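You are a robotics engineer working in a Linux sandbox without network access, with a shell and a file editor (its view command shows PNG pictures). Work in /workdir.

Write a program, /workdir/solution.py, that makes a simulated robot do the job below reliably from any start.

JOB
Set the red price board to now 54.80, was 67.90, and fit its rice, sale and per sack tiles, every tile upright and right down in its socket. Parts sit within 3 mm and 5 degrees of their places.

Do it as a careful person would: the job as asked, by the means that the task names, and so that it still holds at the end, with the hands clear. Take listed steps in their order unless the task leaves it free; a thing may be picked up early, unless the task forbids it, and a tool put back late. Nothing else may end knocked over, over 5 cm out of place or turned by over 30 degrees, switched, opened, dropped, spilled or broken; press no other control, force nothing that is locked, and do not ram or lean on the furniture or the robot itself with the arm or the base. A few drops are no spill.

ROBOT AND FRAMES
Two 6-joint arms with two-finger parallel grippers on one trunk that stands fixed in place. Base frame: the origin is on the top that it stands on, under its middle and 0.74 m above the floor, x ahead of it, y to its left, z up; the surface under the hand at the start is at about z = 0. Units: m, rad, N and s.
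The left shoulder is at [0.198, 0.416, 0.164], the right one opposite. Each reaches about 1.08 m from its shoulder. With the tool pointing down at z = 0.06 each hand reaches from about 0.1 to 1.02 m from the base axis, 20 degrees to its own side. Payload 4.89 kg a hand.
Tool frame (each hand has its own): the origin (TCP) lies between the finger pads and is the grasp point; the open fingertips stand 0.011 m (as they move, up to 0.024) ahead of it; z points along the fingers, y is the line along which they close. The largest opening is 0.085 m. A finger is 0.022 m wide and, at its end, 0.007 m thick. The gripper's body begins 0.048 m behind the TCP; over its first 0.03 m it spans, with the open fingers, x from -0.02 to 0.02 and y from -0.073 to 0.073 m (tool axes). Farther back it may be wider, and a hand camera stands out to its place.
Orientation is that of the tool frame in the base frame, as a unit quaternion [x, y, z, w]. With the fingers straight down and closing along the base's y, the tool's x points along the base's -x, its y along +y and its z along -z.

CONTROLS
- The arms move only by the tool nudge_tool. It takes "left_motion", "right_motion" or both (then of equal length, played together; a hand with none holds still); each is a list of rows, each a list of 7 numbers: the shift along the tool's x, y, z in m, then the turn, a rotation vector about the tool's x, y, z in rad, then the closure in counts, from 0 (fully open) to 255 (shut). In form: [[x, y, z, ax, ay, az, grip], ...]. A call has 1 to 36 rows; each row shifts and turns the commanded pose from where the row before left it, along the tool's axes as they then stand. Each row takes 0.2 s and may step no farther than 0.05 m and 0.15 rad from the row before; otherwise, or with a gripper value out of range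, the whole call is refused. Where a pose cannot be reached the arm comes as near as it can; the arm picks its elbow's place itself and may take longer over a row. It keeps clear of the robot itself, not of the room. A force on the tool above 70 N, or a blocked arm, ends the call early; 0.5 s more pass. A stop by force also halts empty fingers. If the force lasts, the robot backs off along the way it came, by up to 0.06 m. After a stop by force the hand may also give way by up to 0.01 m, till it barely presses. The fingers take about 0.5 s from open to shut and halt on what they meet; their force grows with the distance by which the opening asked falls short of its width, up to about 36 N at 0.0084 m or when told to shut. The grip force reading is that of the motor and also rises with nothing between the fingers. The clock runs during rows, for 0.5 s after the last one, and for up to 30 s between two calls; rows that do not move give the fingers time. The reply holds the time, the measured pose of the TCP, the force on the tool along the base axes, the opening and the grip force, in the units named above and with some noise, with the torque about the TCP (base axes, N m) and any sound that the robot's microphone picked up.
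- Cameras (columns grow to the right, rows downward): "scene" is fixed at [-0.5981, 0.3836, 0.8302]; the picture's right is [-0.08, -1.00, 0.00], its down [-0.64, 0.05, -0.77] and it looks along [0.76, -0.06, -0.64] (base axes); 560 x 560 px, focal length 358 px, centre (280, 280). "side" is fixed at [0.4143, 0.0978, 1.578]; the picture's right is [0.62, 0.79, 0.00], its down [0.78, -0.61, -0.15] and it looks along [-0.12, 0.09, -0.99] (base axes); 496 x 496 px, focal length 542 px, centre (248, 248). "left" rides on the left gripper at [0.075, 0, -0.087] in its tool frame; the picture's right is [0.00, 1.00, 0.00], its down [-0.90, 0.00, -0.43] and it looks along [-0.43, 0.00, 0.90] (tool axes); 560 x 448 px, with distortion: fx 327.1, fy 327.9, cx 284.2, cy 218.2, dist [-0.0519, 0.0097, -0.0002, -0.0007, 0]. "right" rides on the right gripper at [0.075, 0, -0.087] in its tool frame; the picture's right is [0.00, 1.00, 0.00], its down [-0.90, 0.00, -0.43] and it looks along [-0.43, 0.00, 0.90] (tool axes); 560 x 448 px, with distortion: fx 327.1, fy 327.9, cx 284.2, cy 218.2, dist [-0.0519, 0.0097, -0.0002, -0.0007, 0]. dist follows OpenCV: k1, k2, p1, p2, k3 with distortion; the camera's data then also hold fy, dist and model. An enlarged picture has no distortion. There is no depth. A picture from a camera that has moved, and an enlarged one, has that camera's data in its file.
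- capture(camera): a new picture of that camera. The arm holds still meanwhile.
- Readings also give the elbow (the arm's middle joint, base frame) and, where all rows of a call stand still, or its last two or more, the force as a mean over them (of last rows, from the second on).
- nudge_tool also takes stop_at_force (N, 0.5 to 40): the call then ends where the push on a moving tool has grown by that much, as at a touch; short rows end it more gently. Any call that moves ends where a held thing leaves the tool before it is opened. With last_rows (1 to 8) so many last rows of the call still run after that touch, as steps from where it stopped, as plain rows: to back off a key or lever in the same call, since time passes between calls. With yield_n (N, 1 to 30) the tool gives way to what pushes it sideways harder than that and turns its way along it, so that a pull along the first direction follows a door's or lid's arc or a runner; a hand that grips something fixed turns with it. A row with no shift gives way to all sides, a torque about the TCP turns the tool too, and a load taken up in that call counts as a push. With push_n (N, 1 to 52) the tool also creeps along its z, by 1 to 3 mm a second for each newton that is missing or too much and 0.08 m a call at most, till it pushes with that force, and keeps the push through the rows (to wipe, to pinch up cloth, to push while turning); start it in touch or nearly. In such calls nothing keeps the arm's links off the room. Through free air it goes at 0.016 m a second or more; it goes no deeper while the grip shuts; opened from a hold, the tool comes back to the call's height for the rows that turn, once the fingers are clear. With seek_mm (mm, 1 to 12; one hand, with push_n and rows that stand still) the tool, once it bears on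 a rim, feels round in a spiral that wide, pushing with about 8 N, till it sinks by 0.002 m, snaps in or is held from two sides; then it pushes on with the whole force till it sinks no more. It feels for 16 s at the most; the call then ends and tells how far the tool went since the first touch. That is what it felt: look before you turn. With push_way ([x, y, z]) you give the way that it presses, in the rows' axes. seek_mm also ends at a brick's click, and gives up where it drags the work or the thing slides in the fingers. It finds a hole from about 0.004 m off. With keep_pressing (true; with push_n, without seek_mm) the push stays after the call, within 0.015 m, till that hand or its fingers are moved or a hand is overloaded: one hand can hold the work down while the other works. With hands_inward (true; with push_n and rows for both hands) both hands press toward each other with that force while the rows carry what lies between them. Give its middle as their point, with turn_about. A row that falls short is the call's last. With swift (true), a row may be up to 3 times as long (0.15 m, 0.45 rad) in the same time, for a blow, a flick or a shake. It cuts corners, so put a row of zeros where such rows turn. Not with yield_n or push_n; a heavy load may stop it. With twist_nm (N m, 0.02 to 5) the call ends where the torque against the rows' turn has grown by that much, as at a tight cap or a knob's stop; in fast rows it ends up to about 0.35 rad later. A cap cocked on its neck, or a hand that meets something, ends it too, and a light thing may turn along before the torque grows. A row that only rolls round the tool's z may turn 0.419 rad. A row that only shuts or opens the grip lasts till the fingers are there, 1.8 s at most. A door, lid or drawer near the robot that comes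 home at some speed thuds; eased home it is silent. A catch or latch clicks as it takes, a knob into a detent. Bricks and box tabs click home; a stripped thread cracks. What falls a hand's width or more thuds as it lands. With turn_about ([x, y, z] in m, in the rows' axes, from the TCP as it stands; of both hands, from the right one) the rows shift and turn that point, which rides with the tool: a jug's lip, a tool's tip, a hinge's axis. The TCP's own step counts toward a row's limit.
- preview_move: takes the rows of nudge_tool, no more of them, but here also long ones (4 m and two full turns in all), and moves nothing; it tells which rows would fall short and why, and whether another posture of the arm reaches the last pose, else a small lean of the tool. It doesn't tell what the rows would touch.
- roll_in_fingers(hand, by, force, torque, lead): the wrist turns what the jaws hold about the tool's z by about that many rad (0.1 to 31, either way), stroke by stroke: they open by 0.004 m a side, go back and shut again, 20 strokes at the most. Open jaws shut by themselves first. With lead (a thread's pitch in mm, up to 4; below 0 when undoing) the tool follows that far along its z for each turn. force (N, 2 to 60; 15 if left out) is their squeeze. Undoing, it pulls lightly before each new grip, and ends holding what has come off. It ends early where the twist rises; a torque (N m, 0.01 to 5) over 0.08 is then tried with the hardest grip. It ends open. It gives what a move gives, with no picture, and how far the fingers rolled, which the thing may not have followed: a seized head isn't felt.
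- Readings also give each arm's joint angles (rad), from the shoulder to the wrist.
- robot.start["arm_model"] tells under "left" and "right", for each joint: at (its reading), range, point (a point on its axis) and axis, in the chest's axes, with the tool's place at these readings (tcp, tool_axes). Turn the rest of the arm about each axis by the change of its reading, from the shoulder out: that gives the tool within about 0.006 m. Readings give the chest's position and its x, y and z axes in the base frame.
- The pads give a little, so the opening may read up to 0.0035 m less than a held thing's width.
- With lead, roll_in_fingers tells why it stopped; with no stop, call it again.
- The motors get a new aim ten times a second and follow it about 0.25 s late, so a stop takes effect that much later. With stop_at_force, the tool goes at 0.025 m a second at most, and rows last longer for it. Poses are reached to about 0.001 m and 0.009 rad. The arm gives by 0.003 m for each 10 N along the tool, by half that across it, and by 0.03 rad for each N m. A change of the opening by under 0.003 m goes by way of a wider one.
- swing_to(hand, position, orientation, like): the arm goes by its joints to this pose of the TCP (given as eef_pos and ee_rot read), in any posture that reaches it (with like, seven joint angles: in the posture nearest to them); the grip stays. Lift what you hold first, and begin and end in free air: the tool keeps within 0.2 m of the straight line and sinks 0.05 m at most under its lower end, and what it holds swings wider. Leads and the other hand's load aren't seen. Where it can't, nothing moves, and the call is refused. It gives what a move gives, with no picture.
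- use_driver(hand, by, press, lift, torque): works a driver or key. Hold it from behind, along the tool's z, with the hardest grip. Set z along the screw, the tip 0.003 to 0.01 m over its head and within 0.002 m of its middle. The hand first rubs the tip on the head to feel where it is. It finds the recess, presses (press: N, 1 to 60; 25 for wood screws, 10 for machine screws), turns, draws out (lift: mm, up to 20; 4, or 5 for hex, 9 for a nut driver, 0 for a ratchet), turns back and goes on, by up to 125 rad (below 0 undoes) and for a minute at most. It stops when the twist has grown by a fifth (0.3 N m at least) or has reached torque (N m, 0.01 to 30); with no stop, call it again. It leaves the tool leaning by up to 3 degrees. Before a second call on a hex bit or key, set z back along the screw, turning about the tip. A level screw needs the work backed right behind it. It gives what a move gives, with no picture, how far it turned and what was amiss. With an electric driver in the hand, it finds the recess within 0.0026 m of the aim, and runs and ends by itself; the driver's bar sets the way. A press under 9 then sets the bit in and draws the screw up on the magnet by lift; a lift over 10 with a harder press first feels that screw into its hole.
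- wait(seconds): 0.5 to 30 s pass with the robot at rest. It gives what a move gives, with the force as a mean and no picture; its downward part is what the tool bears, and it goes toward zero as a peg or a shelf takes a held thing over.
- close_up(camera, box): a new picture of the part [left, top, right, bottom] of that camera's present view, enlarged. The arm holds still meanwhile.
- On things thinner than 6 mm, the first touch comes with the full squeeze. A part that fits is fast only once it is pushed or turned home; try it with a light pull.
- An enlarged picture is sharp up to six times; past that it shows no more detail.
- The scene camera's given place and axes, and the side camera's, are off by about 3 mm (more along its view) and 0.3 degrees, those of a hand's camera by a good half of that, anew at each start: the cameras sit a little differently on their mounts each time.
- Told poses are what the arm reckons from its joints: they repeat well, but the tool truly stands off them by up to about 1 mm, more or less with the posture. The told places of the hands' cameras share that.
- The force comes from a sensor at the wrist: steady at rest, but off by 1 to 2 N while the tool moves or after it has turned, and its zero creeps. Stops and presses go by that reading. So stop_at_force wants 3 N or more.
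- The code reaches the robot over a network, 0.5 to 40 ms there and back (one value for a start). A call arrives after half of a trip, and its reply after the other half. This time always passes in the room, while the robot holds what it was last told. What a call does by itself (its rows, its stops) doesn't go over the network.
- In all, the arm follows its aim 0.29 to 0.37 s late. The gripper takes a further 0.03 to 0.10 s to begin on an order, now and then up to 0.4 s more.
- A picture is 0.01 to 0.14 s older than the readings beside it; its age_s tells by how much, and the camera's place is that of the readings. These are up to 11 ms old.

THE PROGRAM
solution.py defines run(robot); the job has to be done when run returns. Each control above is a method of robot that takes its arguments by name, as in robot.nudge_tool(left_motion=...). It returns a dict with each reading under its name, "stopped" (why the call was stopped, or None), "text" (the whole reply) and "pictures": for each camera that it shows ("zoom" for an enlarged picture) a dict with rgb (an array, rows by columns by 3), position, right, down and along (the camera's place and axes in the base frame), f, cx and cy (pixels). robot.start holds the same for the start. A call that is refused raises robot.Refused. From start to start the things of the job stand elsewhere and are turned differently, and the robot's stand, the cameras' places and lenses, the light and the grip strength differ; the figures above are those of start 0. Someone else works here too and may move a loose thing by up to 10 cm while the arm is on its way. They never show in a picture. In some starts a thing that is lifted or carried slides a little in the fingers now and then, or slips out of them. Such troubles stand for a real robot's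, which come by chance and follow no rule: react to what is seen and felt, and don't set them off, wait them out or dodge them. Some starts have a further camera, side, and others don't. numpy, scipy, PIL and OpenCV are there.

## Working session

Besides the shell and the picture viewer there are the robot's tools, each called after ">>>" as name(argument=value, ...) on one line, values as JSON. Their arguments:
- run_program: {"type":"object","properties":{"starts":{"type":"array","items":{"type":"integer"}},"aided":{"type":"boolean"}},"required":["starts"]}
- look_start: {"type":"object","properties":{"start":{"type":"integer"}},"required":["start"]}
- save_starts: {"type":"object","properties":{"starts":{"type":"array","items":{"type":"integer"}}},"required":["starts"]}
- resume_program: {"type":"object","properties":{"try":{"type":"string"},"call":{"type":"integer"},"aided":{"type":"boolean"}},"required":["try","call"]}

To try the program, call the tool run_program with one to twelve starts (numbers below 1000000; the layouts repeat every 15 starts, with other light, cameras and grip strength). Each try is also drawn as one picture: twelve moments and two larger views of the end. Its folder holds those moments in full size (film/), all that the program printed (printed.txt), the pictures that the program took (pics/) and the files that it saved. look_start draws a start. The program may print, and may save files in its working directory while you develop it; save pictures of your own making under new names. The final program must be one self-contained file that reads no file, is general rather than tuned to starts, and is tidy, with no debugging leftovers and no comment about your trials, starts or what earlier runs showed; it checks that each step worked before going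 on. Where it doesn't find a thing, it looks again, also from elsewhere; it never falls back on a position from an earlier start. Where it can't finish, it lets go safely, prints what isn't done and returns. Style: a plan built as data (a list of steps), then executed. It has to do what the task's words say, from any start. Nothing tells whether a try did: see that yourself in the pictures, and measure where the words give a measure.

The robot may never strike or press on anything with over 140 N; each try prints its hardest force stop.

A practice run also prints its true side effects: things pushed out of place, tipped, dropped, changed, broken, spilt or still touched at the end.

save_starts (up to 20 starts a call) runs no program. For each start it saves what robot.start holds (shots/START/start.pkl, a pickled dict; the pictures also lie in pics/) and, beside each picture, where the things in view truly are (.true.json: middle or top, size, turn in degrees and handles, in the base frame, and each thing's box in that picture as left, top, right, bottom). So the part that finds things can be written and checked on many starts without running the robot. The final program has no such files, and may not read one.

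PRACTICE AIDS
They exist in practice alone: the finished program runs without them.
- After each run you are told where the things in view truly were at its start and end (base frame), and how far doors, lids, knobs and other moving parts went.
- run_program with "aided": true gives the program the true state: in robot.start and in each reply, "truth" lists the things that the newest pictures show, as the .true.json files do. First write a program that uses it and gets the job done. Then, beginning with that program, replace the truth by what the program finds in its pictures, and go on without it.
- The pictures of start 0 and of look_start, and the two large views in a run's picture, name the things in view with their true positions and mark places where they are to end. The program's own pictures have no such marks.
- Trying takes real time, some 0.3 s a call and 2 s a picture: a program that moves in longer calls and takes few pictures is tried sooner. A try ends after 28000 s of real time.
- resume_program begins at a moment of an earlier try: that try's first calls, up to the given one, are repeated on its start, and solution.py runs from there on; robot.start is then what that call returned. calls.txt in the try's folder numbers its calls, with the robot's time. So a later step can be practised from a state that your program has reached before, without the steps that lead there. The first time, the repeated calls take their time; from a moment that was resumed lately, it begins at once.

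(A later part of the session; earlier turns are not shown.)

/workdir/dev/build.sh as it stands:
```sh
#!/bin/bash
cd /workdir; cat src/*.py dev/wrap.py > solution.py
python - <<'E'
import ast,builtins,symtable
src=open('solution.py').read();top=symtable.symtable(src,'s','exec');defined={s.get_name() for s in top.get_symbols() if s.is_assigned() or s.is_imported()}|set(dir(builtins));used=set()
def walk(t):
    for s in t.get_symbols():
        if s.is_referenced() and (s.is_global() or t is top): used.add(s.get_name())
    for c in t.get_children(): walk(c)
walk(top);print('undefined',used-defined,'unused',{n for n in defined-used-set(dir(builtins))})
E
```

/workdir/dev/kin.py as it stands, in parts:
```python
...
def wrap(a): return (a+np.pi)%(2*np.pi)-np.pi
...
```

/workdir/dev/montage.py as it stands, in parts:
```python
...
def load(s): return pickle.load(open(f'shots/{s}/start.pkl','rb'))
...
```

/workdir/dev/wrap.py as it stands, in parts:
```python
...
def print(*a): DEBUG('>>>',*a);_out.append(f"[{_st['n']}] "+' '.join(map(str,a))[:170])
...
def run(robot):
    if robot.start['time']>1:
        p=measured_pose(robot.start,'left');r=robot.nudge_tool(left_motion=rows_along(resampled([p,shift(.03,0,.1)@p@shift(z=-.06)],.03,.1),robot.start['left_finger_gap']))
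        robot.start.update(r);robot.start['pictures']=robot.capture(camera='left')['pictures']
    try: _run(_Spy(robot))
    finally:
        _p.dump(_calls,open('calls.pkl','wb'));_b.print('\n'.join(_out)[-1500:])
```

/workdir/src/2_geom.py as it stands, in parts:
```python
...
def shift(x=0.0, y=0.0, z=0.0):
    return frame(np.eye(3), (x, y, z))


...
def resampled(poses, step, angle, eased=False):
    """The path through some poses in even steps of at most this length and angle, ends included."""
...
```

```bash
cd /workdir && cat src/4_plan.py
```

```text
# ---------------------------------------------------------------------------------------------------
# The left arm's reach and the room it has
# ---------------------------------------------------------------------------------------------------

UP = np.array([0.0, 0.0, 1.0])
DOWNWARD = turn(x=np.pi)
CAMERA = shift(0.075, 0, -0.087) @ turn(y=-25.5 * DEG) @ turn(z=90 * DEG)
SHOULDER = np.array([0.06, 0.42, 0.164])
UPPER_ARM, FOREARM, WRIST_OFFSET, WRIST_LINK, HAND_LENGTH = 0.425, 0.392, 0.134, 0.1, 0.242
JOINTS_LOW = np.array([-2.92, -1.60, 0.25, -1.10, 0.30, -3.01])
JOINTS_HIGH = np.array([2.92, 1.90, 2.83, 4.70, 2.84, 3.01])
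FULL_GAP = 85 * MM
FINGER_WIDTH, FINGER_THICKNESS = 22 * MM, 8 * MM
CLUTTER_HEIGHT = 30 * MM

# The right arm's resting place and its side of the table.
RIGHT_REST = shift(0.42, -0.64, 0.35) @ turn(y=np.pi)
RIGHT_SIDE = -0.25

# Capsules (end, end, radius) round the left arm's foot and base, the camera mast and the resting right
# arm, and the distance that the arm keeps from them and from its own links.
FOOT = [(0.06 + x, 0.42 + y, 0.055) for x, y in arc(0, 0, 0.054, 0.054, 7, 367)[4::4]]
FIXTURES = (
    *((ball, ball + MM * UP, 0.032) for ball in FOOT),
    ((0.06, 0.42, 0.0), (0.06, 0.42, 0.016), 0.060), ((0.06, 0.42, 0.064), (0.06, 0.42, 0.176), 0.072),
    ((0.0, 0.0, 0.0), (0.0, 0.0, 0.03), 0.052), ((0.04, 0.0, 0.06), (-0.07, 0.0, 0.12), 0.028),
    ((0.0, 0.0, 0.1), (-0.16, 0.0, 0.8), 0.018), ((0.17, -0.33, 0.16), (0.10, -0.26, 0.58), 0.07),
)
SELF_CLEARANCE = 18 * MM


def fingertip(gap):
    """How far the fingertips stand ahead of the tool's origin."""
    return np.interp(gap / MM, (0, 18, 35, 48, 58, 72, 85), (23.7, 24, 22.9, 20.9, 19.1, 15.5, 10.6)) * MM


def finger_points(gaps):
    """Points on both fingers in the tool's frame, for each gap."""
    points = lattice(np.linspace(-0.5, 0.5, 4) * FINGER_WIDTH, (0, FINGER_THICKNESS), (0, -8 * MM, -20 * MM))
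    points = points + np.c_[0 * gaps, gaps / 2, fingertip(gaps)][:, None]
    return np.concatenate([points, points * [1, -1, 1]], axis=1)


def carried(poses, points):
    """Where points that ride with the tool are, for each of its poses."""
    return points @ poses[:, :3, :3].transpose(0, 2, 1) + poses[:, None, :3, 3]


def clearance(balls, radii, capsules):
    """For each row of balls, their least distance from some capsules."""
    return np.min([segment_distance(balls, begin, end) - radius - radii for begin, end, radius in capsules],
                  axis=(0, 2))


class Postures:
    """The left arm at a number of tool poses: its angles, balls that cover it and the room to spare
    between it and the robot, which is below zero where it can't stand so."""

    def __init__(self, poses, gaps):
        gaps = np.broadcast_to(gaps, len(poses))
        across, closing, along, origin = poses[:, :3].transpose(2, 0, 1)
        hand = origin - HAND_LENGTH * along
        x, y, _ = (hand - SHOULDER).T
        offset = WRIST_OFFSET / np.maximum(np.hypot(x, y), WRIST_OFFSET)
        heading = np.arctan2(y, x) + np.arcsin(offset)
        ahead = np.c_[np.cos(heading), np.sin(heading), 0 * heading]
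        side = np.cross(ahead, UP)
        link = np.cross(side, along)
        link /= norm(link, axis=1, keepdims=True) + 1e-9
        wrist = hand - WRIST_LINK * link - WRIST_OFFSET * side
        out, up = dot(wrist - SHOULDER, ahead), wrist[:, 2] - SHOULDER[2]
        bend = np.arccos(np.clip(
            (out ** 2 + up ** 2 - UPPER_ARM ** 2 - FOREARM ** 2) / (2 * UPPER_ARM * FOREARM), -1, 1))
        lean = np.arctan2(out, up) - np.arctan2(FOREARM * np.sin(bend), UPPER_ARM + FOREARM * np.cos(bend))
        elbow = SHOULDER + UPPER_ARM * (np.sin(lean)[:, None] * ahead + np.cos(lean)[:, None] * UP)
        pitch = lean + bend + np.arctan2(link[:, 2], dot(link, ahead))
        self.angles = np.c_[wrapped(-heading), lean, bend, wrapped(pitch - 1.8) + 1.8,
                            np.arccos(np.clip(dot(along, side), -1, 1)),
                            np.arctan2(dot(across, np.cross(along, link)), -dot(across, link))]

        def tool(x, y, z):
            return origin + x * across + np.reshape(y, (-1, 1)) * closing + np.reshape(z, (-1, 1)) * along

        parts = (
            (wrist - 0.021 * side, hand - WRIST_LINK * link, 0.042, 6),
            (hand - WRIST_LINK * link, hand + 0.01 * link, 0.042, 5),
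            (tool(0, 0, -0.261), tool(0, 0, -0.19), 0.040, 4),
            (tool(0, 0, -0.17), tool(0, 0, -0.10), 0.045, 4),
            (tool(0, -0.048, -0.08), tool(0, 0.048, -0.08), 0.021, 5),
            (tool(0, 0.052, -0.07), tool(0, gaps / 2 + 0.016, -0.025), 0.015, 4),
            (tool(0, -0.052, -0.07), tool(0, -gaps / 2 - 0.016, -0.025), 0.015, 4),
            (tool(-0.045, 0, -0.12), tool(0.081, 0, -0.1), 0.017, 2),
            (elbow, wrist, 0.054, 12),
        )
        self.balls = np.concatenate([np.linspace(a, b, count, axis=1) for a, b, _, count in parts], axis=1)
        self.radii = np.concatenate([[radius] * count for _, _, radius, count in parts])
        self.fingers = carried(poses, finger_points(gaps))
        guards = [(tool(0, sign * y, z), radius) for sign in (-1, 1) for y, z, radius in (
            (gaps / 2 + 0.001, fingertip(gaps) - 0.011, 0.017), (gaps / 2 + 0.017, fingertip(gaps) - 0.06, 0.024),
            (0.046, -0.077, 0.027), (0.005, -0.1, 0.053))]
        balls = np.concatenate([np.stack([ball for ball, _ in guards], axis=1), self.balls], axis=1)
        radii = np.r_[[radius for _, radius in guards], self.radii] + SELF_CLEARANCE
        side, elbow, beyond_forearm = side[:, None], elbow[:, None], slice(-parts[-1][3])
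        upper_arm = ((SHOULDER + 0.038 * side, SHOULDER + 0.138 * side, 0.052),
                     (SHOULDER + 0.134 * side, SHOULDER + 0.138 * side, 0.068),
                     (SHOULDER + 0.138 * side, elbow + 0.138 * side, 0.056),
                     (elbow + 0.027 * side, elbow + 0.157 * side, 0.065))
        in_range = (offset < 0.9) & np.all((self.angles > JOINTS_LOW) & (self.angles < JOINTS_HIGH), axis=1)
        self.spare = np.minimum(clearance(balls, radii, FIXTURES),
                                clearance(balls[:, beyond_forearm], radii[beyond_forearm], upper_arm))
        self.spare[~in_range] = -1


class Room:
    """What has been seen: the board, the tiles, the bare table and its far edge, where a wall stands."""
    PLANE, SHAPE, CELL = shift(0.35, 0.4), (320, 220), 5 * MM

    def __init__(self):
        self.board = None
        self.tiles, self.lost_at = {}, {}
        self.cells = place(self.PLANE, cell_points(*np.indices(self.SHAPE), self.SHAPE, self.CELL))
        self.bare = np.zeros(self.SHAPE, bool)
        self.far_edge = 0.6

    def note_table(self, view):
        self.bare |= ndimage.binary_opening(
            colour_names(view.flattened(self.PLANE, self.SHAPE, self.CELL)) == "table", iterations=2)
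        self.far_edge = np.max(self.cells[0, self.bare.sum(axis=0) > 30, 0] - 15 * MM, initial=self.far_edge)

    def note(self, tile, pose):
        """Take in where a tile is, in place of whatever was believed to lie there."""
        self.tiles = {other: old for other, old in self.tiles.items() if norm((old - pose)[:3, 3]) > 12 * MM}
        self.tiles[tile] = pose

    def lose(self, tile, pose):
        self.tiles.pop(tile, None)
        self.lost_at[tile] = pose[:3, 3] * [1, 1, 0]

    def without(self, tile):
        room = copy(self)
        room.tiles = {other: pose for other, pose in self.tiles.items() if other != tile}
        return room

    def distance(self, points):
        """How far each point is from the board and from the tiles."""
        distance = np.full(points.shape[:-1], np.inf)
        low = points[..., 2] < 0.22
        if low.any() and self.board is not None:
            near = points[low]
            to_tiles = [tile_distance(near, tile.kind, pose) for tile, pose in self.tiles.items()]
            distance[low] = np.min([board_distance(near, self.board), *to_tiles], axis=0)
        return distance

    def allows(self, poses, gaps, margin, load=None, floor=2 * MM):
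        """For each tool pose: can the arm stand there, with fingers and load a margin clear of things?"""
        poses = np.reshape(poses, (-1, 4, 4))
        arm, margin = Postures(poses, gaps), np.broadcast_to(margin, len(poses))
        x, y, z = arm.balls.transpose(2, 0, 1)
        inside = (x + arm.radii < self.far_edge) & (y - arm.radii > RIGHT_SIDE) & (z - arm.radii > 10 * MM)
        fine = (arm.spare > np.minimum(margin, 3 * MM + margin / 3)) & inside.all(axis=1)
        points = arm.fingers
        if load is not None:
            points = np.concatenate([points, carried(poses, load)], axis=1)
            fine &= clearance(points, 0, FIXTURES) > 8 * MM
        fine &= np.all((points[..., 2] > floor) & (points[..., 0] < self.far_edge), axis=1)
        body = self.distance(arm.balls[fine]) - arm.radii - 2 * MM
        fine[fine] = np.hstack([self.distance(points[fine]), body]).min(axis=1) > margin[fine]
        return fine

    def free_spots(self, kind, near, margin=20 * MM):
        """Places on the bare table with room for a tile and the fingers, the nearest first."""
        needed = norm(kind.size) / 2 + margin
        spots = self.cells[::6, ::6][ndimage.distance_transform_edt(self.bare)[::6, ::6] * self.CELL > needed]
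        spots = spots[self.distance(spots + THICKNESS * UP) > needed]
        return spots[np.argsort(norm(spots - near, axis=1))]


# ---------------------------------------------------------------------------------------------------
# Choosing routes, looks and grips
# ---------------------------------------------------------------------------------------------------

# The tool's lean (degrees) and its offset from a tile's middle (shares of its length), the best first.
SEATING_LEANS = (20, 10, 28, 35, 0, 42, 48, 54, 60)
LONG_LEANS = (0, 10, -10, 20)
CARRYING_LEANS = (0, 15, -15, 30, -30, 40, 46, 54, -42)
OFFSETS = (0, -0.2, 0.2, -0.4, 0.4)
RELEASE_SLACK = 5 * MM
HOVER = 34 * MM


def sweep(start, goal, extra_turns, ring):
    """Poses from start to goal round the arm's foot, spinning about the vertical, by way of a ring."""
    ends = np.array([start[:3, 3], goal[:3, 3]]) - SHOULDER
    time = np.linspace(0, 1, 33)
    bulge = np.minimum(1, 4 * np.minimum(time, 1 - time)) if ring else 0
    progress = np.clip(1.5 * time - 0.25, 0, 1) if ring else time
    radius, azimuth, height = (np.interp(progress, (0, 1), pair) for pair in (
        norm(ends[:, :2], axis=1), np.arctan2(ends[:, 1], ends[:, 0]), ends[:, 2]))
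    radius += bulge * (ring - radius)
    change = goal @ inv(start)
    spin = np.arctan2(change[1, 0] - change[0, 1], change[0, 0] + change[1, 1])
    spin -= np.copysign(2 * np.pi, spin) * extra_turns
    tilt = step_between(start, turn(z=-spin) @ goal)[3:]
    path = np.array([turn(z=share * spin) @ start @ turn(*share * tilt) for share in progress])
    path[:, :3, 3] = SHOULDER + np.c_[radius * np.cos(azimuth), radius * np.sin(azimuth), height]
    return path


def clear_steps(room, path, gap, load, ends):
    """A path in short steps, and which of them are clear; the margin is narrow only near the ends."""
    steps = resampled(path, 12 * MM, 4 * DEG)[1:]
    away = np.min([norm(steps[:, :3, 3] - end[:3, 3], axis=1) for end in ends], axis=0)
    return steps, room.allows(steps, gap, np.minimum(3 * MM + 0.2 * away, 18 * MM), load, CLUTTER_HEIGHT)


def direct_routes(room, start, goal, gap, load):
    """Paths between two poses that stay low but clear of everything."""
    def is_clear(path):
        return clear_steps(room, path, gap, load, (start, goal))[1].all()

    if is_near(start, goal, 30 * MM, 20 * DEG) and is_clear([start, goal]):
        yield [start, goal]
    for ring, lowest, extra_turns in product((0, 0.33, 0.43), (0, 0.15), (0, 1, -1)):
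        path = sweep(start, goal, extra_turns, ring)
        if np.abs(np.diff(Postures(path, gap).angles, axis=0)).max() > 2:
            continue
        lifts, blocked = np.full(len(path), lowest, float), np.ones(len(path), bool)
        while blocked.any() and lifts.max() < lowest + 0.2:
            trial = [shift(z=lift) @ pose for lift, pose in zip(lifts[blocked], path[blocked])]
            blocked[blocked] = ~room.allows(trial, gap, 25 * MM, load, floor=CLUTTER_HEIGHT + 15 * MM)
            lifts[blocked] += 15 * MM
        lifts = np.max(lifts - 0.8 * norm(path[:, None, :3, 3] - path[:, :3, 3], axis=-1), axis=1)
        path = [start, *(shift(z=lift) @ pose for lift, pose in zip(lifts, path)), goal]
        if not blocked.any() and is_clear(path):
            yield path


def searched_routes(room, start, goal, gap, load):
    """Paths found by growing two trees, one from each end, towards random poses until they meet."""
    def joints(pose):
        return Postures(pose[None], gap).angles[0]

    def grow(tree, target):
        wanted = joints(target)
        branch = min(tree, key=lambda node: norm(node[0] - wanted))[1]
        steps, fine = clear_steps(room, [branch[-1], target], gap, load, (start, goal))
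        reached = len(steps) if fine.all() else fine.argmin() - 1
        if reached > 0:
            branch = [*branch, steps[reached - 1]]
            tree.append((joints(branch[-1]), branch))
        return branch

    def shortened(path):
        for last in range(len(path) - 1, 0, -1):
            if last == 1 or clear_steps(room, [path[0], path[last]], gap, load, (start, goal))[1].all():
                return [path[0], *shortened(path[last:])]
        return path

    random = np.random.default_rng(0)
    trees = [[(joints(end), [end])] for end in (start, goal)]
    for first in islice(cycle((0, 1)), 400):
        attitude = turn(*random.normal(0, (0.2, 0.2, 0))) @ turn(z=random.normal(0, 1.5)) @ (start, goal)[first]
        target = frame(attitude[:3, :3], random.uniform((-0.1, -0.1, 0.1), (0.6, 1.0, 0.25)))
        one = grow(trees[first], target)
        other = grow(trees[1 - first], one[-1])
        if is_near(one[-1], other[-1], MM, DEG):
            path = one + other[-2::-1]
            yield shortened(path[::-1] if first else path)


def routes(room, start, goal, gap, load=None):
    if room.allows(goal, gap, 3 * MM, load)[0]:
        yield from islice(direct_routes(room, start, goal, gap, load), 2)
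        yield from islice(searched_routes(room, start, goal, gap, load), 2)


def viewpoints(room, point, distance, side, slant):
    """Tool poses from which the camera looks at a point, first those from this side and at this slant."""
    bearing = 18 * DEG
    eye = turn(y=bearing) @ shift(*-CAMERA[:3, 3])
    choices = np.array(list(product((0, 15, -15), range(-150, 181, 30)))) * DEG
    choices = choices[np.argsort(np.abs(choices) @ [2.9, 1], kind="stable")]
    poses = np.array([shift(*point) @ turn(z=side + yaw) @ turn(y=slant + tilt) @ shift(z=distance)
                      @ DOWNWARD @ eye for tilt, yaw in choices])
    return poses[room.allows(poses, FULL_GAP, 25 * MM)]


@dataclass(frozen=True, eq=False)
class Grip:
    """The tool's pose in a tile's frame, its lean (degrees), the width held and the gap to come with."""
    hold: np.ndarray
    lean: float
    width: float
    opening: float


@lru_cache(maxsize=None)
def grips(kind, leans, bite, offsets, overhang=0.0):
    """Ways to take a tile by its sides with the fingers' lowest corner `bite` below its face."""
    found = []
    angles = range(0, 360, 15 if kind.is_round else 90)
    offsets = (0,) if kind.is_round else offsets
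    for offset, slack, lean, angle in product(offsets, (10 * MM, 6 * MM), leans, angles):
        width, length = kind.size if angle % 180 else kind.size[::-1]
        if width + slack < FULL_GAP:
            slant = np.sin(lean * DEG) * FINGER_WIDTH / 2
            along = slant + offset * length + overhang
            tips = turn(z=angle * DEG) @ DOWNWARD @ shift(along, 0, bite - abs(slant))
            found.append(Grip(tips @ turn(y=lean * DEG) @ shift(z=-fingertip(width)), lean, width, width + slack))
    return found


def way_out(tool):
    """From a grip: the pose just above the tile, and the one farther back from which it is looked at."""
    return [shift(z=up * MM) @ tool @ shift(z=-back * MM) for up, back in ((13, 13), (32, 35))]


def usable(room, pose, candidates):
    """Those grips with which a tile can be taken up from a pose or laid down at it, cramped ones last."""
    if not candidates:
        return []
    tools = pose @ np.array([grip.hold for grip in candidates])
    gaps = np.array([grip.opening for grip in candidates])
    left = np.arange(len(candidates))
    for poses, margin in zip((tools, *way_out(tools)), (1 * MM, 1 * MM, 6 * MM)):
        left = left[room.allows(poses[left], gaps[left], margin)]
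    spare = np.minimum(Postures(tools[left], gaps[left]).spare, 6 * MM)
    return [candidates[number] for number in left[np.argsort(-spare, kind="stable")]]


def beside_socket(tile, board, grip):
    """Where a tile may be held so that the camera sees it together with its socket, the best first."""
    seat, size = seat_of(tile, board), np.array(tile.kind.size)
    ahead, uphill = -grip.hold[:2, 0] / norm(grip.hold[:2, 0]), np.array([0, 1])
    ways = [uphill] if tile.kind == LONG else [ahead, ahead + uphill / 2, uphill]
    return [seat @ shift(*way * (size + 24 * MM), HOVER) for way in ways]


def seating_grips(room, tile, refused=()):
    """The grips with which a tile can be put in and let go, if possible even when it sits askew."""
    leans = LONG_LEANS if tile.kind == LONG else SEATING_LEANS
    candidates = [grip for grip in grips(tile.kind, leans, 8 * MM, OFFSETS[:3])
                  if not any(is_near(grip.hold, other.hold, np.inf, DEG) for other in refused)]
    holds, widths = np.array([one.hold for one in candidates]), np.array([one.width for one in candidates])
    room, seat = room.without(tile), seat_of(tile, room.board)
    fine = room.allows(seat @ holds, widths + RELEASE_SLACK, 1 * MM)
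    fine &= room.allows(seat @ shift(z=HOVER) @ holds, widths + RELEASE_SLACK, 4 * MM)
    safe = fine.copy()
    for height, skew in product((0, HOVER), np.vstack([np.eye(3), -np.eye(3)]) * 3 * DEG):
        safe &= Postures(seat @ shift(z=height) @ turn(*skew) @ holds, widths).spare > 2 * MM
    found = list(compress(candidates, safe if safe.any() else fine))
    steepest = max(35, min((grip.lean for grip in found), default=0) + 7)
    return [grip for grip in found if grip.lean <= steepest]


def pinches(kind):
    """Grips on no more than an upper corner of a tile's sides, for a tile that lies hard by something."""
    return [grip for overhang, lean in product((0, 2.5, 5, 7.5), (30, -30, 38, -38, 45, -45))
            for grip in grips(kind, (lean,), 13.5 * MM, (-np.sign(lean) / 2,), -np.sign(lean) * overhang * MM)]


def carrying_grips(kind):
    return [grip for bite in (12, 8, 6) for grip in grips(kind, CARRYING_LEANS, bite * MM, OFFSETS)]


def from_behind(candidates):
    return [replace(one, hold=turned_over(np.eye(4)) @ one.hold, lean=180 - one.lean) for one in candidates]


def righting_grips(kind):
    """Grips with which a tile that stands on edge or lies face down can be given a quarter turn."""
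    edge = replace(kind, size=(kind.size[0], THICKNESS), is_round=False)
    edges = [shift(z=-THICKNESS / 2) @ turn(x=way * DEG) @ shift(z=kind.size[1] / 2) for way in (90, -90)]
    return [*grips(kind, (70, -70, 90, -90), 13 * MM, OFFSETS),
            *from_behind(grips(kind, (52, 60, 45, -44), 12 * MM, (-0.25, -0.4, 0, 0.25))),
            *(replace(one, hold=side @ one.hold, lean=90) for one in grips(edge, (0, 20, -20), 12 * MM, (0,))
              for side in edges if one.width == THICKNESS)]


def pointing_down(attitude, candidates):
    return [grip for grip in candidates if (attitude @ grip.hold)[2, 2] < -0.2]


def stopovers(room, kind, near, attitude, arriving, leaving):
    """Poses on the table that suit one of the arriving grips and one of the leaving grips."""
    stance, arriving = on_table(kind, attitude), pointing_down(attitude, arriving)
    for spot in islice(room.free_spots(kind, near), 40 if arriving else 0):
        poses = [shift(*spot) @ turn(z=yaw * DEG) @ stance for yaw in range(0, 360, 20)]
        onward = np.array([bool(usable(room, pose, leaving)) for pose in poses])
        for pose in compress(poses, onward & np.roll(onward, 1) & np.roll(onward, -1)):
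            for grip in usable(room, pose, arriving)[:1]:
                yield grip, pose


def tippings(room, kind, near, arriving):
    """Poses on the table from which a tile drops onto its back, or else in which it stands on edge."""
    places = np.reshape([shift(*spot) @ turn(z=yaw * DEG) for spot, yaw in
                         product(room.free_spots(kind, near, 50 * MM)[:90:3], range(0, 360, 30))], (-1, 4, 4))
    for tilt, grip in product((0, 20, 35, *((45, 55, 70) if kind == LONG else (90,))), arriving):
        axis = np.cross(UP, grip.hold[:3, 2])
        attitude = turn(*tilt * DEG * axis / (norm(axis) + 1e-9))
        if pointing_down(attitude, [grip]):
            poses = places @ on_table(kind, attitude)
            onward = grips(kind, (46, -30), 12 * MM, OFFSETS[:3]) if tilt == 90 else [grip]
            for pose in poses[room.allows(poses @ grip.hold, grip.opening, 12 * MM)][:12]:
                if usable(room, pose, [grip]) and usable(room, pose, onward):
                    yield grip, pose


def layings(room, kind, near, arriving, seating):
    """Grips and poses to lay a tile down with: ready for seating, or else nearer to face up, or else
    face down where there is room to turn it."""
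    from_above = [one for one in arriving if abs(one.lean) < 65]
    return chain(stopovers(room, kind, near, np.eye(4), from_above, seating),
                 tippings(room, kind, near, arriving),
                 stopovers(room, kind, near, DOWNWARD, arriving, pointing_down(DOWNWARD, righting_grips(kind))))
```

```bash
cd /workdir && cat src/5_act.py src/6_job.py
```

```text
# ---------------------------------------------------------------------------------------------------
# Moving the left hand
# ---------------------------------------------------------------------------------------------------

ROWS_PER_CALL = 36


class Setback(Exception):
    """Something didn't go as planned."""


class NoRoute(Setback):
    """No clear way leads to a pose; nothing has moved."""


def measured_pose(reply, side):
    return frame(Rotation.from_quat(reply[side + "_ee_rot"]).as_matrix(), reply[side + "_eef_pos"])


def rows_along(path, gap):
    closure = float(np.clip(255 * (1 - gap / FULL_GAP), 0, 255))
    return [[*step_between(here, there).tolist(), closure] for here, there in zip(path, path[1:])]


class Hand:
    """The left hand, its camera and the tile that it holds."""

    def __init__(self, robot, room):
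        self.robot, self.room = robot, room
        self.aim = self.pose = measured_pose(robot.start, "left")
        self.gap = self.asked_gap = robot.start["left_finger_gap"]
        self.mount, self.balance = np.eye(4), np.ones(3)
        self.finder = View(robot.start["pictures"]["left"], self.mount, self.balance)
        self.tile = self.grip = self.hold = None

    def follow(self, path, **options):
        """Run along a path that begins at the present aim; returns why it was stopped, or None."""
        for first in range(0, len(path) - 1, ROWS_PER_CALL):
            part = path[first:first + ROWS_PER_CALL + 1]
            reply = self.robot.nudge_tool(left_motion=rows_along(part, self.asked_gap), **options)
            self.pose, self.gap = measured_pose(reply, "left"), reply["left_finger_gap"]
            # The arm settles within half a millimetre of its aim; a stop moves the aim to the arm.
            here, lag = self.pose[:3, 3], Rotation.from_matrix(part[-1][:3, :3] @ self.pose[:3, :3].T)
            self.aim = turn(*np.clip(lag.as_rotvec(), -0.005, 0.005)) @ self.pose
            self.aim[:3, 3] = np.clip(part[-1][:3, 3], here - 0.6 * MM, here + 0.6 * MM)
            if self.tile and self.gap < self.grip.width - 6 * MM:
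                tile, self.tile = self.tile, None
                self.room.lose(tile, self.pose)
                raise Setback(f"the {tile} slipped out of the fingers")
            if reply["stopped"]:
                return reply["stopped"]
        return None

    def move(self, *poses, step=45 * MM):
        """Go through free air by way of some poses."""
        stopped = self.follow([*resampled([self.aim, *poses], step, 0.13, eased=True), poses[-1]])
        if stopped or not is_near(self.pose, poses[-1], 8 * MM, 3 * DEG):
            raise Setback(stopped or "the arm fell short")
        if not is_near(self.aim, poses[-1], 0.6 * MM, 0.4 * DEG):
            self.follow([self.aim, poses[-1], poses[-1]])

    def preview(self, *poses):
        path = resampled([self.aim, *poses], 45 * MM, 0.13)
        path = path[np.linspace(0, len(path) - 1, min(len(path), ROWS_PER_CALL + 1)).astype(int)]
        return self.robot.preview_move(left_motion=rows_along(path, self.asked_gap))["text"]

    def can_follow(self, *poses):
        return "fall short" not in self.preview(*poses)

    def travel(self, goals, gap=None):
        """Go to the first of the goals that a clear route leads to."""
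        self.asked_gap = gap or self.asked_gap
        load = place(inv(self.hold), tile_points(self.tile.kind)) if self.tile else None
        for goal in goals:
            for path in routes(self.room, self.aim, goal, gap or self.gap, load):
                if self.can_follow(*path[1:]):
                    return self.move(*path[1:])
                DEBUG("preview refused")
        raise NoRoute("there is no clear route")

    def lower(self, goal, step, force):
        """Creep to a pose; returns whether something was touched on the way."""
        return bool(self.follow(resampled([self.aim, goal], step, 0.02), stop_at_force=force))

    def press(self, way):
        """Push gently along a direction, giving way sideways, until the hand sinks no more."""
        for _ in range(4):
            before = self.pose
            self.follow([self.aim] * 11, push_n=7, push_way=(way @ self.aim[:3, :3]).tolist(), yield_n=1.5)
            if (self.pose - before)[:3, 3] @ way < 0.7 * MM:
                return

    def tile_pose(self):
        return self.pose @ inv(self.hold)

    def back_off(self):
        """Rise out from among the things, if the hand is down there."""
        if not self.room.allows(self.aim, self.gap, 12 * MM, floor=CLUTTER_HEIGHT + 10 * MM)[0]:
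            self.follow(resampled([self.aim, *way_out(self.aim)], 15 * MM, 0.1))

    def set_gap(self, gap):
        self.asked_gap = gap
        self.follow([self.aim] * 4)

    def let_go(self, *way_out):
        self.tile = None
        self.set_gap(self.grip.width + RELEASE_SLACK)
        self.move(*way_out, step=15 * MM)

    def picture(self, points=None):
        """The camera's whole view, or an enlarged picture of the part of it round some points."""
        if points is None:
            return View(self.robot.capture(camera="left")["pictures"]["left"], self.mount, self.balance)
        self.finder.pose = self.pose @ CAMERA
        pixels = self.finder.project(points)
        size = np.array(self.finder.rgb.shape[1::-1])
        low = np.clip(pixels.min(axis=0), 0, size - 100)
        reply = self.robot.close_up(camera="left", box=np.r_[low, np.clip(pixels.max(axis=0), low + 100, size)].tolist())
        return View(reply["pictures"]["zoom"], self.mount, self.balance)

    def face(self, point, distance, side, slant):
        """Bring the camera to look at a point from about this distance, side and slant."""
        self.travel((pose for scale in (1, 1.3, 1.7) for pose in
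                     viewpoints(self.room, point, scale * distance, side, slant)[:3]), FULL_GAP)


# ---------------------------------------------------------------------------------------------------
# The steps of the job
# ---------------------------------------------------------------------------------------------------

# Where the camera looks, and from which side and at which slant.
SURVEY_POINTS = ((0.13, 0.76, 0), (0.45, 0.78, 0), (0.42, 0.44, 0), (0.45, 0.12, 0), (0.14, 0.16, 0))
SURVEY_VIEWS = np.array([(180, 0), (240, 15), (120, 15)]) * DEG
STRAY_VIEWS = np.array([(180, 0), (60, 35), (180, -35), (300, 35), (180, 35)]) * DEG
BOARD_VIEWS = np.array([(270, 28), (180, 0), (180, -20), (110, 28)]) * DEG

# How far a tile may be off the pose that is expected: lying flat, and lying anyhow.
DOUBT_FLAT = np.array([5 * MM, 5 * MM, 0.02 * MM, 0.02 * DEG, 0.02 * DEG, 10 * DEG])
DOUBT_FREE = np.array([5 * MM, 5 * MM, 5 * MM, 10 * DEG, 10 * DEG, 10 * DEG])

# Where in its socket a tile is aimed, one place after another, as long as it comes down on the rim.
AIMS = np.array([(0, 0), (0, 0), (0, 1.2), (-1.2, 0), (1.2, 0), (0, -1.2)]) * MM


def surroundings(pose, radius):
    return place(pose, outline((2 * radius, 2 * radius), is_round=True, spacing=radius / 3)[0])


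class Job:
    def __init__(self, robot):
        self.robot, self.room = robot, Room()
        self.hand = Hand(robot, self.room)
        self.survey_views = cycle(SURVEY_VIEWS)
        self.seated = set()
        self.failed_grips = []
        self.refused = {tile: [] for tile in SOCKETS}
        self.board_is_known = False

    def rest_right_arm(self):
        here = measured_pose(self.robot.wait(seconds=0.5), "right")
        path = resampled([here, RIGHT_REST], 45 * MM, 0.13, eased=True)[:ROWS_PER_CALL + 1]
        reply = self.robot.nudge_tool(right_motion=rows_along(path, FULL_GAP))
        if not is_near(measured_pose(reply, "right"), RIGHT_REST, 20 * MM, 10 * DEG):
            raise Setback("the right arm didn't get to its resting place")

    def survey(self):
        hand, room, views = self.hand, self.room, []
        side, slant = next(self.survey_views)
        for point in SURVEY_POINTS:
            hand.face(point, 0.38, side, slant)
            views.append(hand.picture())
        gains = colour_balance(views)
        hand.balance = hand.balance * gains
        for view in views:
            view.rgb *= gains
            room.note_table(view)
        rough = spot_board(views)
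        if rough is None:
            raise Setback("the board is not in sight")
        self.note_board(rough)
        views += self.measure_board()
        for view in views:
            view.pose = view.told @ hand.mount
        self.note_tiles(views, wanted=SOCKETS)
        DEBUG("survey", room.far_edge, len(room.tiles))

    def empty_sockets(self):
        return [tile for tile in SOCKETS if tile not in self.seated]

    def note_board(self, board):
        self.room.board = board
        for tile in self.seated:
            self.room.note(tile, seat_of(tile, board))

    def note_tiles(self, views, wanted):
        """Take in the tiles that are clearly read, and also faint readings of the wanted ones."""
        sightings = [one for view in views for one in tiles_in(view, self.room.board)]
        for one in sorted(sightings, key=lambda one: one.match):
            if one.tile not in self.seated and (one.match > SURE_MATCH or one.tile in wanted):
                self.room.note(one.tile, one.pose)
        self.note_board(self.room.board)

    def measure_board(self):
        """Look at the board from several sides. That tells its pose, how the camera sits on the hand and
        which tiles sit in their sockets."""
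        views = []
        for side, slant in BOARD_VIEWS:
            self.hand.face(self.room.board[:3, 3], 0.33, side, slant)
            views.append(self.hand.picture(place(self.room.board, outline(BOARD_SIZE + 30 * MM)[0])))
        board, mount, quality = fit_board_and_mount(views, self.room.board, self.empty_sockets())
        DEBUG("board", board, step_between(np.eye(4), mount) / MM, quality)
        self.board_is_known = quality > 0.4
        if not self.board_is_known:
            raise Setback("the board isn't where it was thought to be")
        self.hand.mount = mount
        for tile in self.seated:
            self.room.lose(tile, seat_of(tile, board))
        self.seated = {tile for tile in SOCKETS if sits_at(views, tile, seat_of(tile, board))}
        self.note_board(board)
        return views

    def find(self, tile):
        """A tile's pose. If that isn't known, look where the tile was lost and then everywhere."""
        room, ruled_out = self.room, []
        lost_at = room.lost_at.get(tile, room.board[:3, 3])
        for (side, slant), point in product(SURVEY_VIEWS, (lost_at, room.board[:3, 3], *SURVEY_POINTS)):
            if tile in room.tiles:
                break
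            with suppress(NoRoute):
                self.hand.face(point, 0.36, side, slant)
                view = self.hand.picture()
                self.note_tiles([view], wanted=[tile])
                DEBUG("search", tile, room.tiles.get(tile))
                strays = stray_places(view, tile.kind, room.board, room.tiles)
                for stray in sorted(strays, key=lambda one: norm(one - lost_at)):
                    if tile not in room.tiles and all(norm(stray - other) > 30 * MM for other in ruled_out):
                        ruled_out.append(stray)
                        self.examine_stray(tile, stray)
        if tile not in room.tiles:
            raise Setback(f"the {tile} is not in sight")
        return room.tiles[tile]

    def examine_stray(self, tile, near):
        """Look all round something of a tile's colour that shows no print: the tile may have tumbled."""
        room, views = self.room, []
        for side, slant in STRAY_VIEWS:
            with suppress(NoRoute):
                self.hand.face(near, 0.27, side, slant)
                views.append(self.hand.picture(surroundings(shift(*near), max(tile.kind.size) / 2 + 55 * MM)))
        self.note_tiles(views, wanted=())
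        if tile in room.tiles or len(views) < 3:
            return
        DEBUG("keep", dict(tile=tile, near=near, views=views, board=room.board, known=room.tiles))
        pose, quality = fit_outline(views, tile.kind, near, room.board, room.tiles)
        DEBUG("stray", tile, near / MM, len(views), pose, quality)
        if quality > 0.75:
            room.note(tile, face_side(views, tile, pose))

    def examine(self, tile):
        """Measure a tile closely from where the hand is."""
        room, expected = self.room, self.room.tiles[tile]
        room.lose(tile, expected)
        view = self.hand.picture(surroundings(expected, max(tile.kind.size) / 2 + 50 * MM))
        self.note_tiles([view], wanted=[tile])
        pose = measure_tile(view, tile, room.tiles.pop(tile, expected), DOUBT_FREE)
        if pose is None or is_upside_down(view, tile, pose):
            raise Setback(f"the {tile} is no longer where it was")
        flat = shift(*pose[:2, 3], THICKNESS) @ turn(z=yaw_of(pose))
        if is_near(pose, flat, 4 * MM, 10 * DEG):
            pose = fit_tile(view, tile, flat, DOUBT_FLAT).pose
        DEBUG("examine", tile, expected, pose)
        room.note(tile, pose)
        return pose

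    def choose_grip(self, tile, pose):
        """A grip for a tile, and the pose to lay it down at if it can't be seated with that grip."""
        failed = [grip for grip, at in self.failed_grips if is_near(at, pose, 5 * MM, 10 * DEG)]

        def untried(candidates):
            return sorted(usable(self.room, pose, candidates), key=failed.count)

        seating = seating_grips(self.room, tile, self.refused[tile])
        for grip in untried(seating):
            if is_face_up(pose) and grip not in failed and len(failed) < 3:
                return grip, None
        kind = tile.kind
        for candidates in (carrying_grips(kind), righting_grips(kind), from_behind(carrying_grips(kind)),
                           pinches(kind) + from_behind(pinches(kind))):
            for choice in layings(self.room, kind, pose[:3, 3], untried(candidates)[:12], seating[:8]):
                return choice
        self.room.lose(tile, pose)
        raise Setback(f"there is no way to grip the {tile}")

    def pick(self, tile, grip):
        hand, expected = self.hand, self.room.tiles[tile]
        self.failed_grips.append((grip, expected))
        hand.travel([way_out(expected @ grip.hold)[1]], grip.opening)
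        pose = self.examine(tile) if is_face_up(expected) else expected
        tool = pose @ grip.hold
        above, back = way_out(tool)
        if not is_near(expected, pose, 12 * MM, 15 * DEG):
            raise Setback(f"the {tile} lies otherwise than it did")
        if not (usable(self.room, pose, [grip]) and hand.can_follow(back, above, tool)):
            raise Setback(f"there is no room for this grip on the {tile}")
        hand.move(above, step=25 * MM)
        if hand.lower(tool, 3 * MM, 6):
            raise Setback(f"the fingers met something beside the {tile}")
        hand.set_gap(grip.width - 12 * MM)
        self.room.lose(tile, pose)
        if not -4.5 * MM < hand.gap - grip.width < 2 * MM:
            DEBUG("gap", (hand.gap - grip.width) / MM)
            hand.set_gap(grip.opening)
            hand.move(above, back)
            raise Setback(f"the fingers didn't close on the {tile}")
        self.failed_grips.clear()
        hand.tile, hand.grip, hand.hold = tile, grip, grip.hold
        hand.move(above, back, step=20 * MM)

    def lay_down(self, pose):
        hand, tile = self.hand, self.hand.tile
        tool = pose @ hand.grip.hold
        above, back = way_out(tool)
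        hand.travel([back])
        hand.move(above, step=25 * MM)
        hand.lower(shift(z=-4 * MM) @ tool, 2 * MM, 5)
        DEBUG("laid", pose, hand.pose @ inv(hand.grip.hold))
        if pose[2, 2] > 0.99:
            self.room.note(tile, pose)
        else:
            self.room.lose(tile, pose)
        hand.let_go(above, back)

    def free_hand(self):
        """Get the hand empty and into the open, whatever it was doing."""
        hand = self.hand
        hand.back_off()
        if hand.tile:
            seating = seating_grips(self.room, hand.tile, self.refused[hand.tile])
            places = layings(self.room, hand.tile.kind, hand.pose[:3, 3], [hand.grip], seating[:8])
            for _, pose in islice(places, 0, 36, 3):
                with suppress(NoRoute):
                    return self.lay_down(pose)
            raise Setback(f"there is no place to lay the {hand.tile} down")

    def measure_in_hand(self, view):
        """Take the tile's pose in the fingers from a picture. Flat sides lie flush on the pads."""
        hand, tile = self.hand, self.hand.tile
        play = 1 + 6 * np.abs(hand.hold[:3, 1]) + 10 * UP * tile.kind.is_round
        pose = measure_tile(view, tile, hand.tile_pose(), np.r_[DOUBT_FREE[:3], play * DEG])
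        if pose is None:
            raise Setback(f"the {tile} can't be made out in the fingers")
        DEBUG("inhand", tile, hand.pose @ inv(hand.hold), pose)
        hand.hold = inv(pose) @ hand.pose

    def sight_socket(self):
        """Hold the tile beside its socket and measure both in one picture; returns the tile's seat."""
        hand, room, tile = self.hand, self.room, self.hand.tile
        hand.travel([pose @ hand.grip.hold for pose in beside_socket(tile, room.board, hand.grip)])
        rim = outline(np.add(tile.kind.size, 30 * MM))[0]
        view = hand.picture(np.vstack([place(hand.tile_pose(), rim), place(seat_of(tile, room.board), rim)]))
        board, share = fit_socket(view, room.board, self.empty_sockets(), tile)
        DEBUG("socket", seat_of(tile, room.board), seat_of(tile, board), share)
        if share < 0.25:
            self.board_is_known = False
            raise Setback(f"the socket of the {tile} can't be made out")
        self.note_board(board_at(*board[:2, 3], yaw_of(board)))
        self.measure_in_hand(view)
        return seat_of(tile, board)

    def insert(self):
        """Lower the held tile to a light touch and press it in; the socket's bevel guides it."""
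        hand, tile = self.hand, self.hand.tile
        for x, y in AIMS:
            seat = self.sight_socket()
            hover, near, home, beyond = (seat @ shift(x, y, z) @ hand.hold for z in (HOVER, 14 * MM, 0, -6 * MM))
            if not hand.can_follow(hover, home):
                self.refused[tile] = [hand.grip]
                raise Setback(f"the socket is out of reach as the {tile} is held")
            hand.move(hover, near, step=20 * MM)
            hand.lower(beyond, 0.7 * MM, 4.5)
            DEBUG("touched", seat, hand.tile_pose())
            if step_between(seat, hand.tile_pose())[2] < SOCKET_DEPTH + 3 * MM:
                hand.press(-seat[:3, 2])
            DEBUG("lowered", seat, hand.tile_pose())
            if step_between(seat, hand.tile_pose())[2] < SOCKET_DEPTH / 2:
                self.room.note(tile, seat)
                return hand.let_go(hover)
            hand.move(hover, step=20 * MM)
        raise Setback(f"the {tile} doesn't go down into its socket")

    def check_release(self, tile):
        """See that a tile has stayed in its socket: the right way up, level and right down."""
        seat = seat_of(tile, self.room.board)
        view = self.hand.picture(surroundings(seat, max(tile.kind.size) / 2 + 20 * MM))
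        pose = measure_tile(view, tile, seat, DOUBT_FREE)
        DEBUG("released", seat, pose)
        self.seated.add(tile)
        if pose is None or not is_near(seat, pose, 2.5 * MM, 4.5 * DEG):
            self.read_board()
        if tile not in self.seated:
            raise Setback(f"the {tile} doesn't sit right down in its socket")

    def read_board(self):
        self.note_tiles(self.measure_board(), wanted=())

    def get_ready(self):
        self.free_hand()
        if not self.board_is_known:
            self.survey()

    def fit(self, tile):
        if tile in self.seated:
            return
        self.get_ready()
        for _ in range(4):
            grip, stopover = self.choose_grip(tile, self.find(tile))
            DEBUG("grip", tile, grip, stopover is not None)
            self.pick(tile, grip)
            if stopover is None:
                self.insert()
                self.check_release(tile)
                return
            self.lay_down(stopover)
        raise Setback(f"no grip on the {tile} suits its socket")

    def inspect(self):
        self.get_ready()
        self.read_board()
        if self.empty_sockets():
            raise Setback("not in place: " + ", ".join(map(str, self.empty_sockets())))

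    def withdraw(self):
        """Leave the hand empty and well above the table."""
        self.free_hand()
        self.hand.face(SURVEY_POINTS[1], 0.38, *SURVEY_VIEWS[0])


# ---------------------------------------------------------------------------------------------------
# The plan
# ---------------------------------------------------------------------------------------------------

@dataclass(frozen=True)
class Step:
    """A step of the plan. Where an essential one fails, the steps after it aren't begun."""
    aim: str
    action: Callable
    arguments: tuple = ()
    tries: int = 3
    essential: bool = False


PLAN = [
    Step("rest the right arm", Job.rest_right_arm, essential=True),
    Step("find the board and the tiles", Job.survey, essential=True),
    *(Step(f"fit the {tile}", Job.fit, (tile,), tries=8) for tile in SOCKETS),
    Step("see that the board reads right", Job.inspect, tries=1),
    Step("take the hand away", Job.withdraw),
]
ROUNDS = 2


def succeeds(job, step):
    for _ in range(step.tries):
        try:
            step.action(job, *step.arguments)
            return True
        except (Setback, job.robot.Refused) as trouble:
            print(f"Trying to {step.aim}: {trouble}")
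    return False


def carry_out(job, plan):
    """Run through a plan; returns the steps that are not done."""
    undone = []
    for number, step in enumerate(plan):
        if not succeeds(job, step):
            if step.essential:
                return undone + plan[number:]
            undone.append(step)
    return undone


def run(robot):
    job = Job(robot)
    for _ in range(ROUNDS):
        undone = carry_out(job, PLAN)
        if not undone:
            print(f"The board reads now {PRICE_NOW}, was {PRICE_WAS}, and all its tiles are in.")
            return
    for step in undone:
        print(f"Not done: {step.aim}")
```

```bash
cd /workdir && cat dev/ed.py && python - <<'E'
s=open('dev/wrap.py').read()
s=s.replace("resampled([p,shift(.03,0,.1)@p@shift(z=-.06)],.03,.1)","resampled([p,shift(.03,0,.1)@p@shift(z=-.06) if p[2,3]<.2 else shift(-.005,0,0)@p],.03,.1)")
open('dev/wrap.py','w').write(s)
E
ls runs | tail -8; cat runs/024*/log.txt | head; python - <<'E'
import pickle,glob
c=pickle.load(open(glob.glob('/workdir/runs/023_start33/calls.pkl')[0],'rb'))
print(len(c)); print(c[-1][2]['left_eef_pos'],c[-1][2]['left_ee_rot'],c[-1][2]['left_finger_gap'])
E
dev/build.sh
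```

```text
def sub(f,a,b):
    s=open(f).read();assert s.count(a)==1,(f,a,s.count(a));open(f,'w').write(s.replace(a,b))
def cut(f,a,b,new):
    s=open(f).read();i=s.index(a);j=s.index(b,i) if b else len(s);open(f,'w').write(s[:i]+new+s[j:])
D,G,V,P,A,J=('src/'+n+'.py' for n in ('1_data','2_geom','3_vision','4_plan','5_act','6_job'))
019_start121
020_start136
020_start137
021_start136
022_start136
023_start33
023_start35
024_start33
[2 1376s] >>> Trying to find the board and the tiles: there is no clear route
[2 1376s] >>> Trying to find the board and the tiles: there is no clear route
[2 1376s] >>> Trying to find the board and the tiles: there is no clear route
[4 1408s] >>> Trying to find the board and the tiles: there is no clear route
[4 1408s] >>> Trying to find the board and the tiles: there is no clear route
[4 1408s] >>> Trying to find the board and the tiles: there is no clear route
[4 1408s] >>> Not done: find the board and the tiles
[4 1408s] >>> Not done: fit the large '5' tile
[4 1408s] >>> Not done: fit the large '4' tile
[4 1408s] >>> Not done: fit the large '8' tile
951
[0.4948, 0.7796, 0.2729] [0.001, 0.988, 0.001, -0.155] 0.0853
undefined set() unused {'_tb'}
```

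```bash
cd /workdir && python - <<'E'
s=open('dev/wrap.py').read()
s=s.replace("shift(-.005,0,0)@p]","shift(-.1,0,0)@p]")
open('dev/wrap.py','w').write(s)
E
dev/build.sh
```

```text
undefined set() unused {'_tb'}
```

>>> resume_program(try="023_start33", call=951, aided=true)

```text
start 33: the program ran to its end; ended at 2374 s after 610 calls; force stops 0; side effects: none; picture: runs/025_start33/film.png
truly, at the start (base frame, m): large five tile middle [0.343, 0.825, 0.009], turned -66.0 degrees; large four tile middle [0.347, 0.73, 0.009], turned -109.0 degrees; large eight tile middle [0.178, 0.726, 0.009], turned -1.0 degrees; large zero tile middle [0.355, 0.911, 0.009], turned 28.0 degrees; small six tile middle [0.37, 0.3, 0.009], turned -165.0 degrees; small seven tile middle [0.111, 0.294, 0.009], turned 144.0 degrees; small nine tile middle [0.183, 0.125, 0.009], turned -178.0 degrees; small zero tile middle [0.258, 0.219, 0.009], turned -137.0 degrees; rice name tile middle [0.508, 0.827, 0.008], turned -175.0 degrees; per sack tile middle [0.458, 0.266, 0.008], turned -6.0 degrees; round sale tile middle [0.452, 0.376, 0.008], turned 116.0 degrees; long tongue middle [0.37, 0.055, 0.006], turned -90.0 degrees; price board middle [0.292, 0.5, 0.047], turned -90.0 degrees; short tongue middle [0.365, -0.03, 0.006], turned -90.0 degrees; small two tile middle [0.275, 0.155, 0.009], turned -65.0 degrees; clamp knob middle [0.22, 0.01, 0.014], turned -90.0 degrees
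truly, at the end (base frame, m): large five tile middle [0.289, 0.57, 0.061], turned -90.0 degrees; large four tile middle [0.289, 0.514, 0.061], turned -90.0 degrees; large eight tile middle [0.289, 0.448, 0.061], turned -90.0 degrees; large zero tile middle [0.289, 0.392, 0.061], turned -90.0 degrees; small six tile middle [0.221, 0.576, 0.036], turned -90.0 degrees; small seven tile middle [0.221, 0.532, 0.036], turned -90.0 degrees; small nine tile middle [0.221, 0.478, 0.036], turned -90.0 degrees; small zero tile middle [0.221, 0.434, 0.036], turned -90.0 degrees; rice name tile middle [0.358, 0.555, 0.085], turned -90.0 degrees; per sack tile middle [0.221, 0.389, 0.035], turned -90.0 degrees; round sale tile middle [0.358, 0.405, 0.085], turned -90.0 degrees; large six tile middle [0.21, 0.795, 0.009], turned -103.0 degrees; large three tile middle [0.21, 0.88, 0.009], turned -100.0 degrees; price board middle [0.292, 0.5, 0.047], turned -90.0 degrees; slipper sign middle [0.22, -0.435, 0.018], turned -84.0 degrees
[31] Trying to find the board and the tiles: the board isn't where it was thought to be
[58] Trying to find the board and the tiles: the board isn't where it was thought to be
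[85] Trying to find the board and the tiles: the board isn't where it was thought to be
[115] Trying to find the board and the tiles: the board isn't where it was thought to be
[143] Trying to find the board and the tiles: the board isn't where it was thought to be
[240] Trying to fit the large '5' tile: the large '5' tile lies otherwise than it did
[426] Trying to fit the small '7' tile: the small '7' tile lies otherwise than it did
[608] The board reads now 54.80, was 67.90, and all its tiles are in.
```

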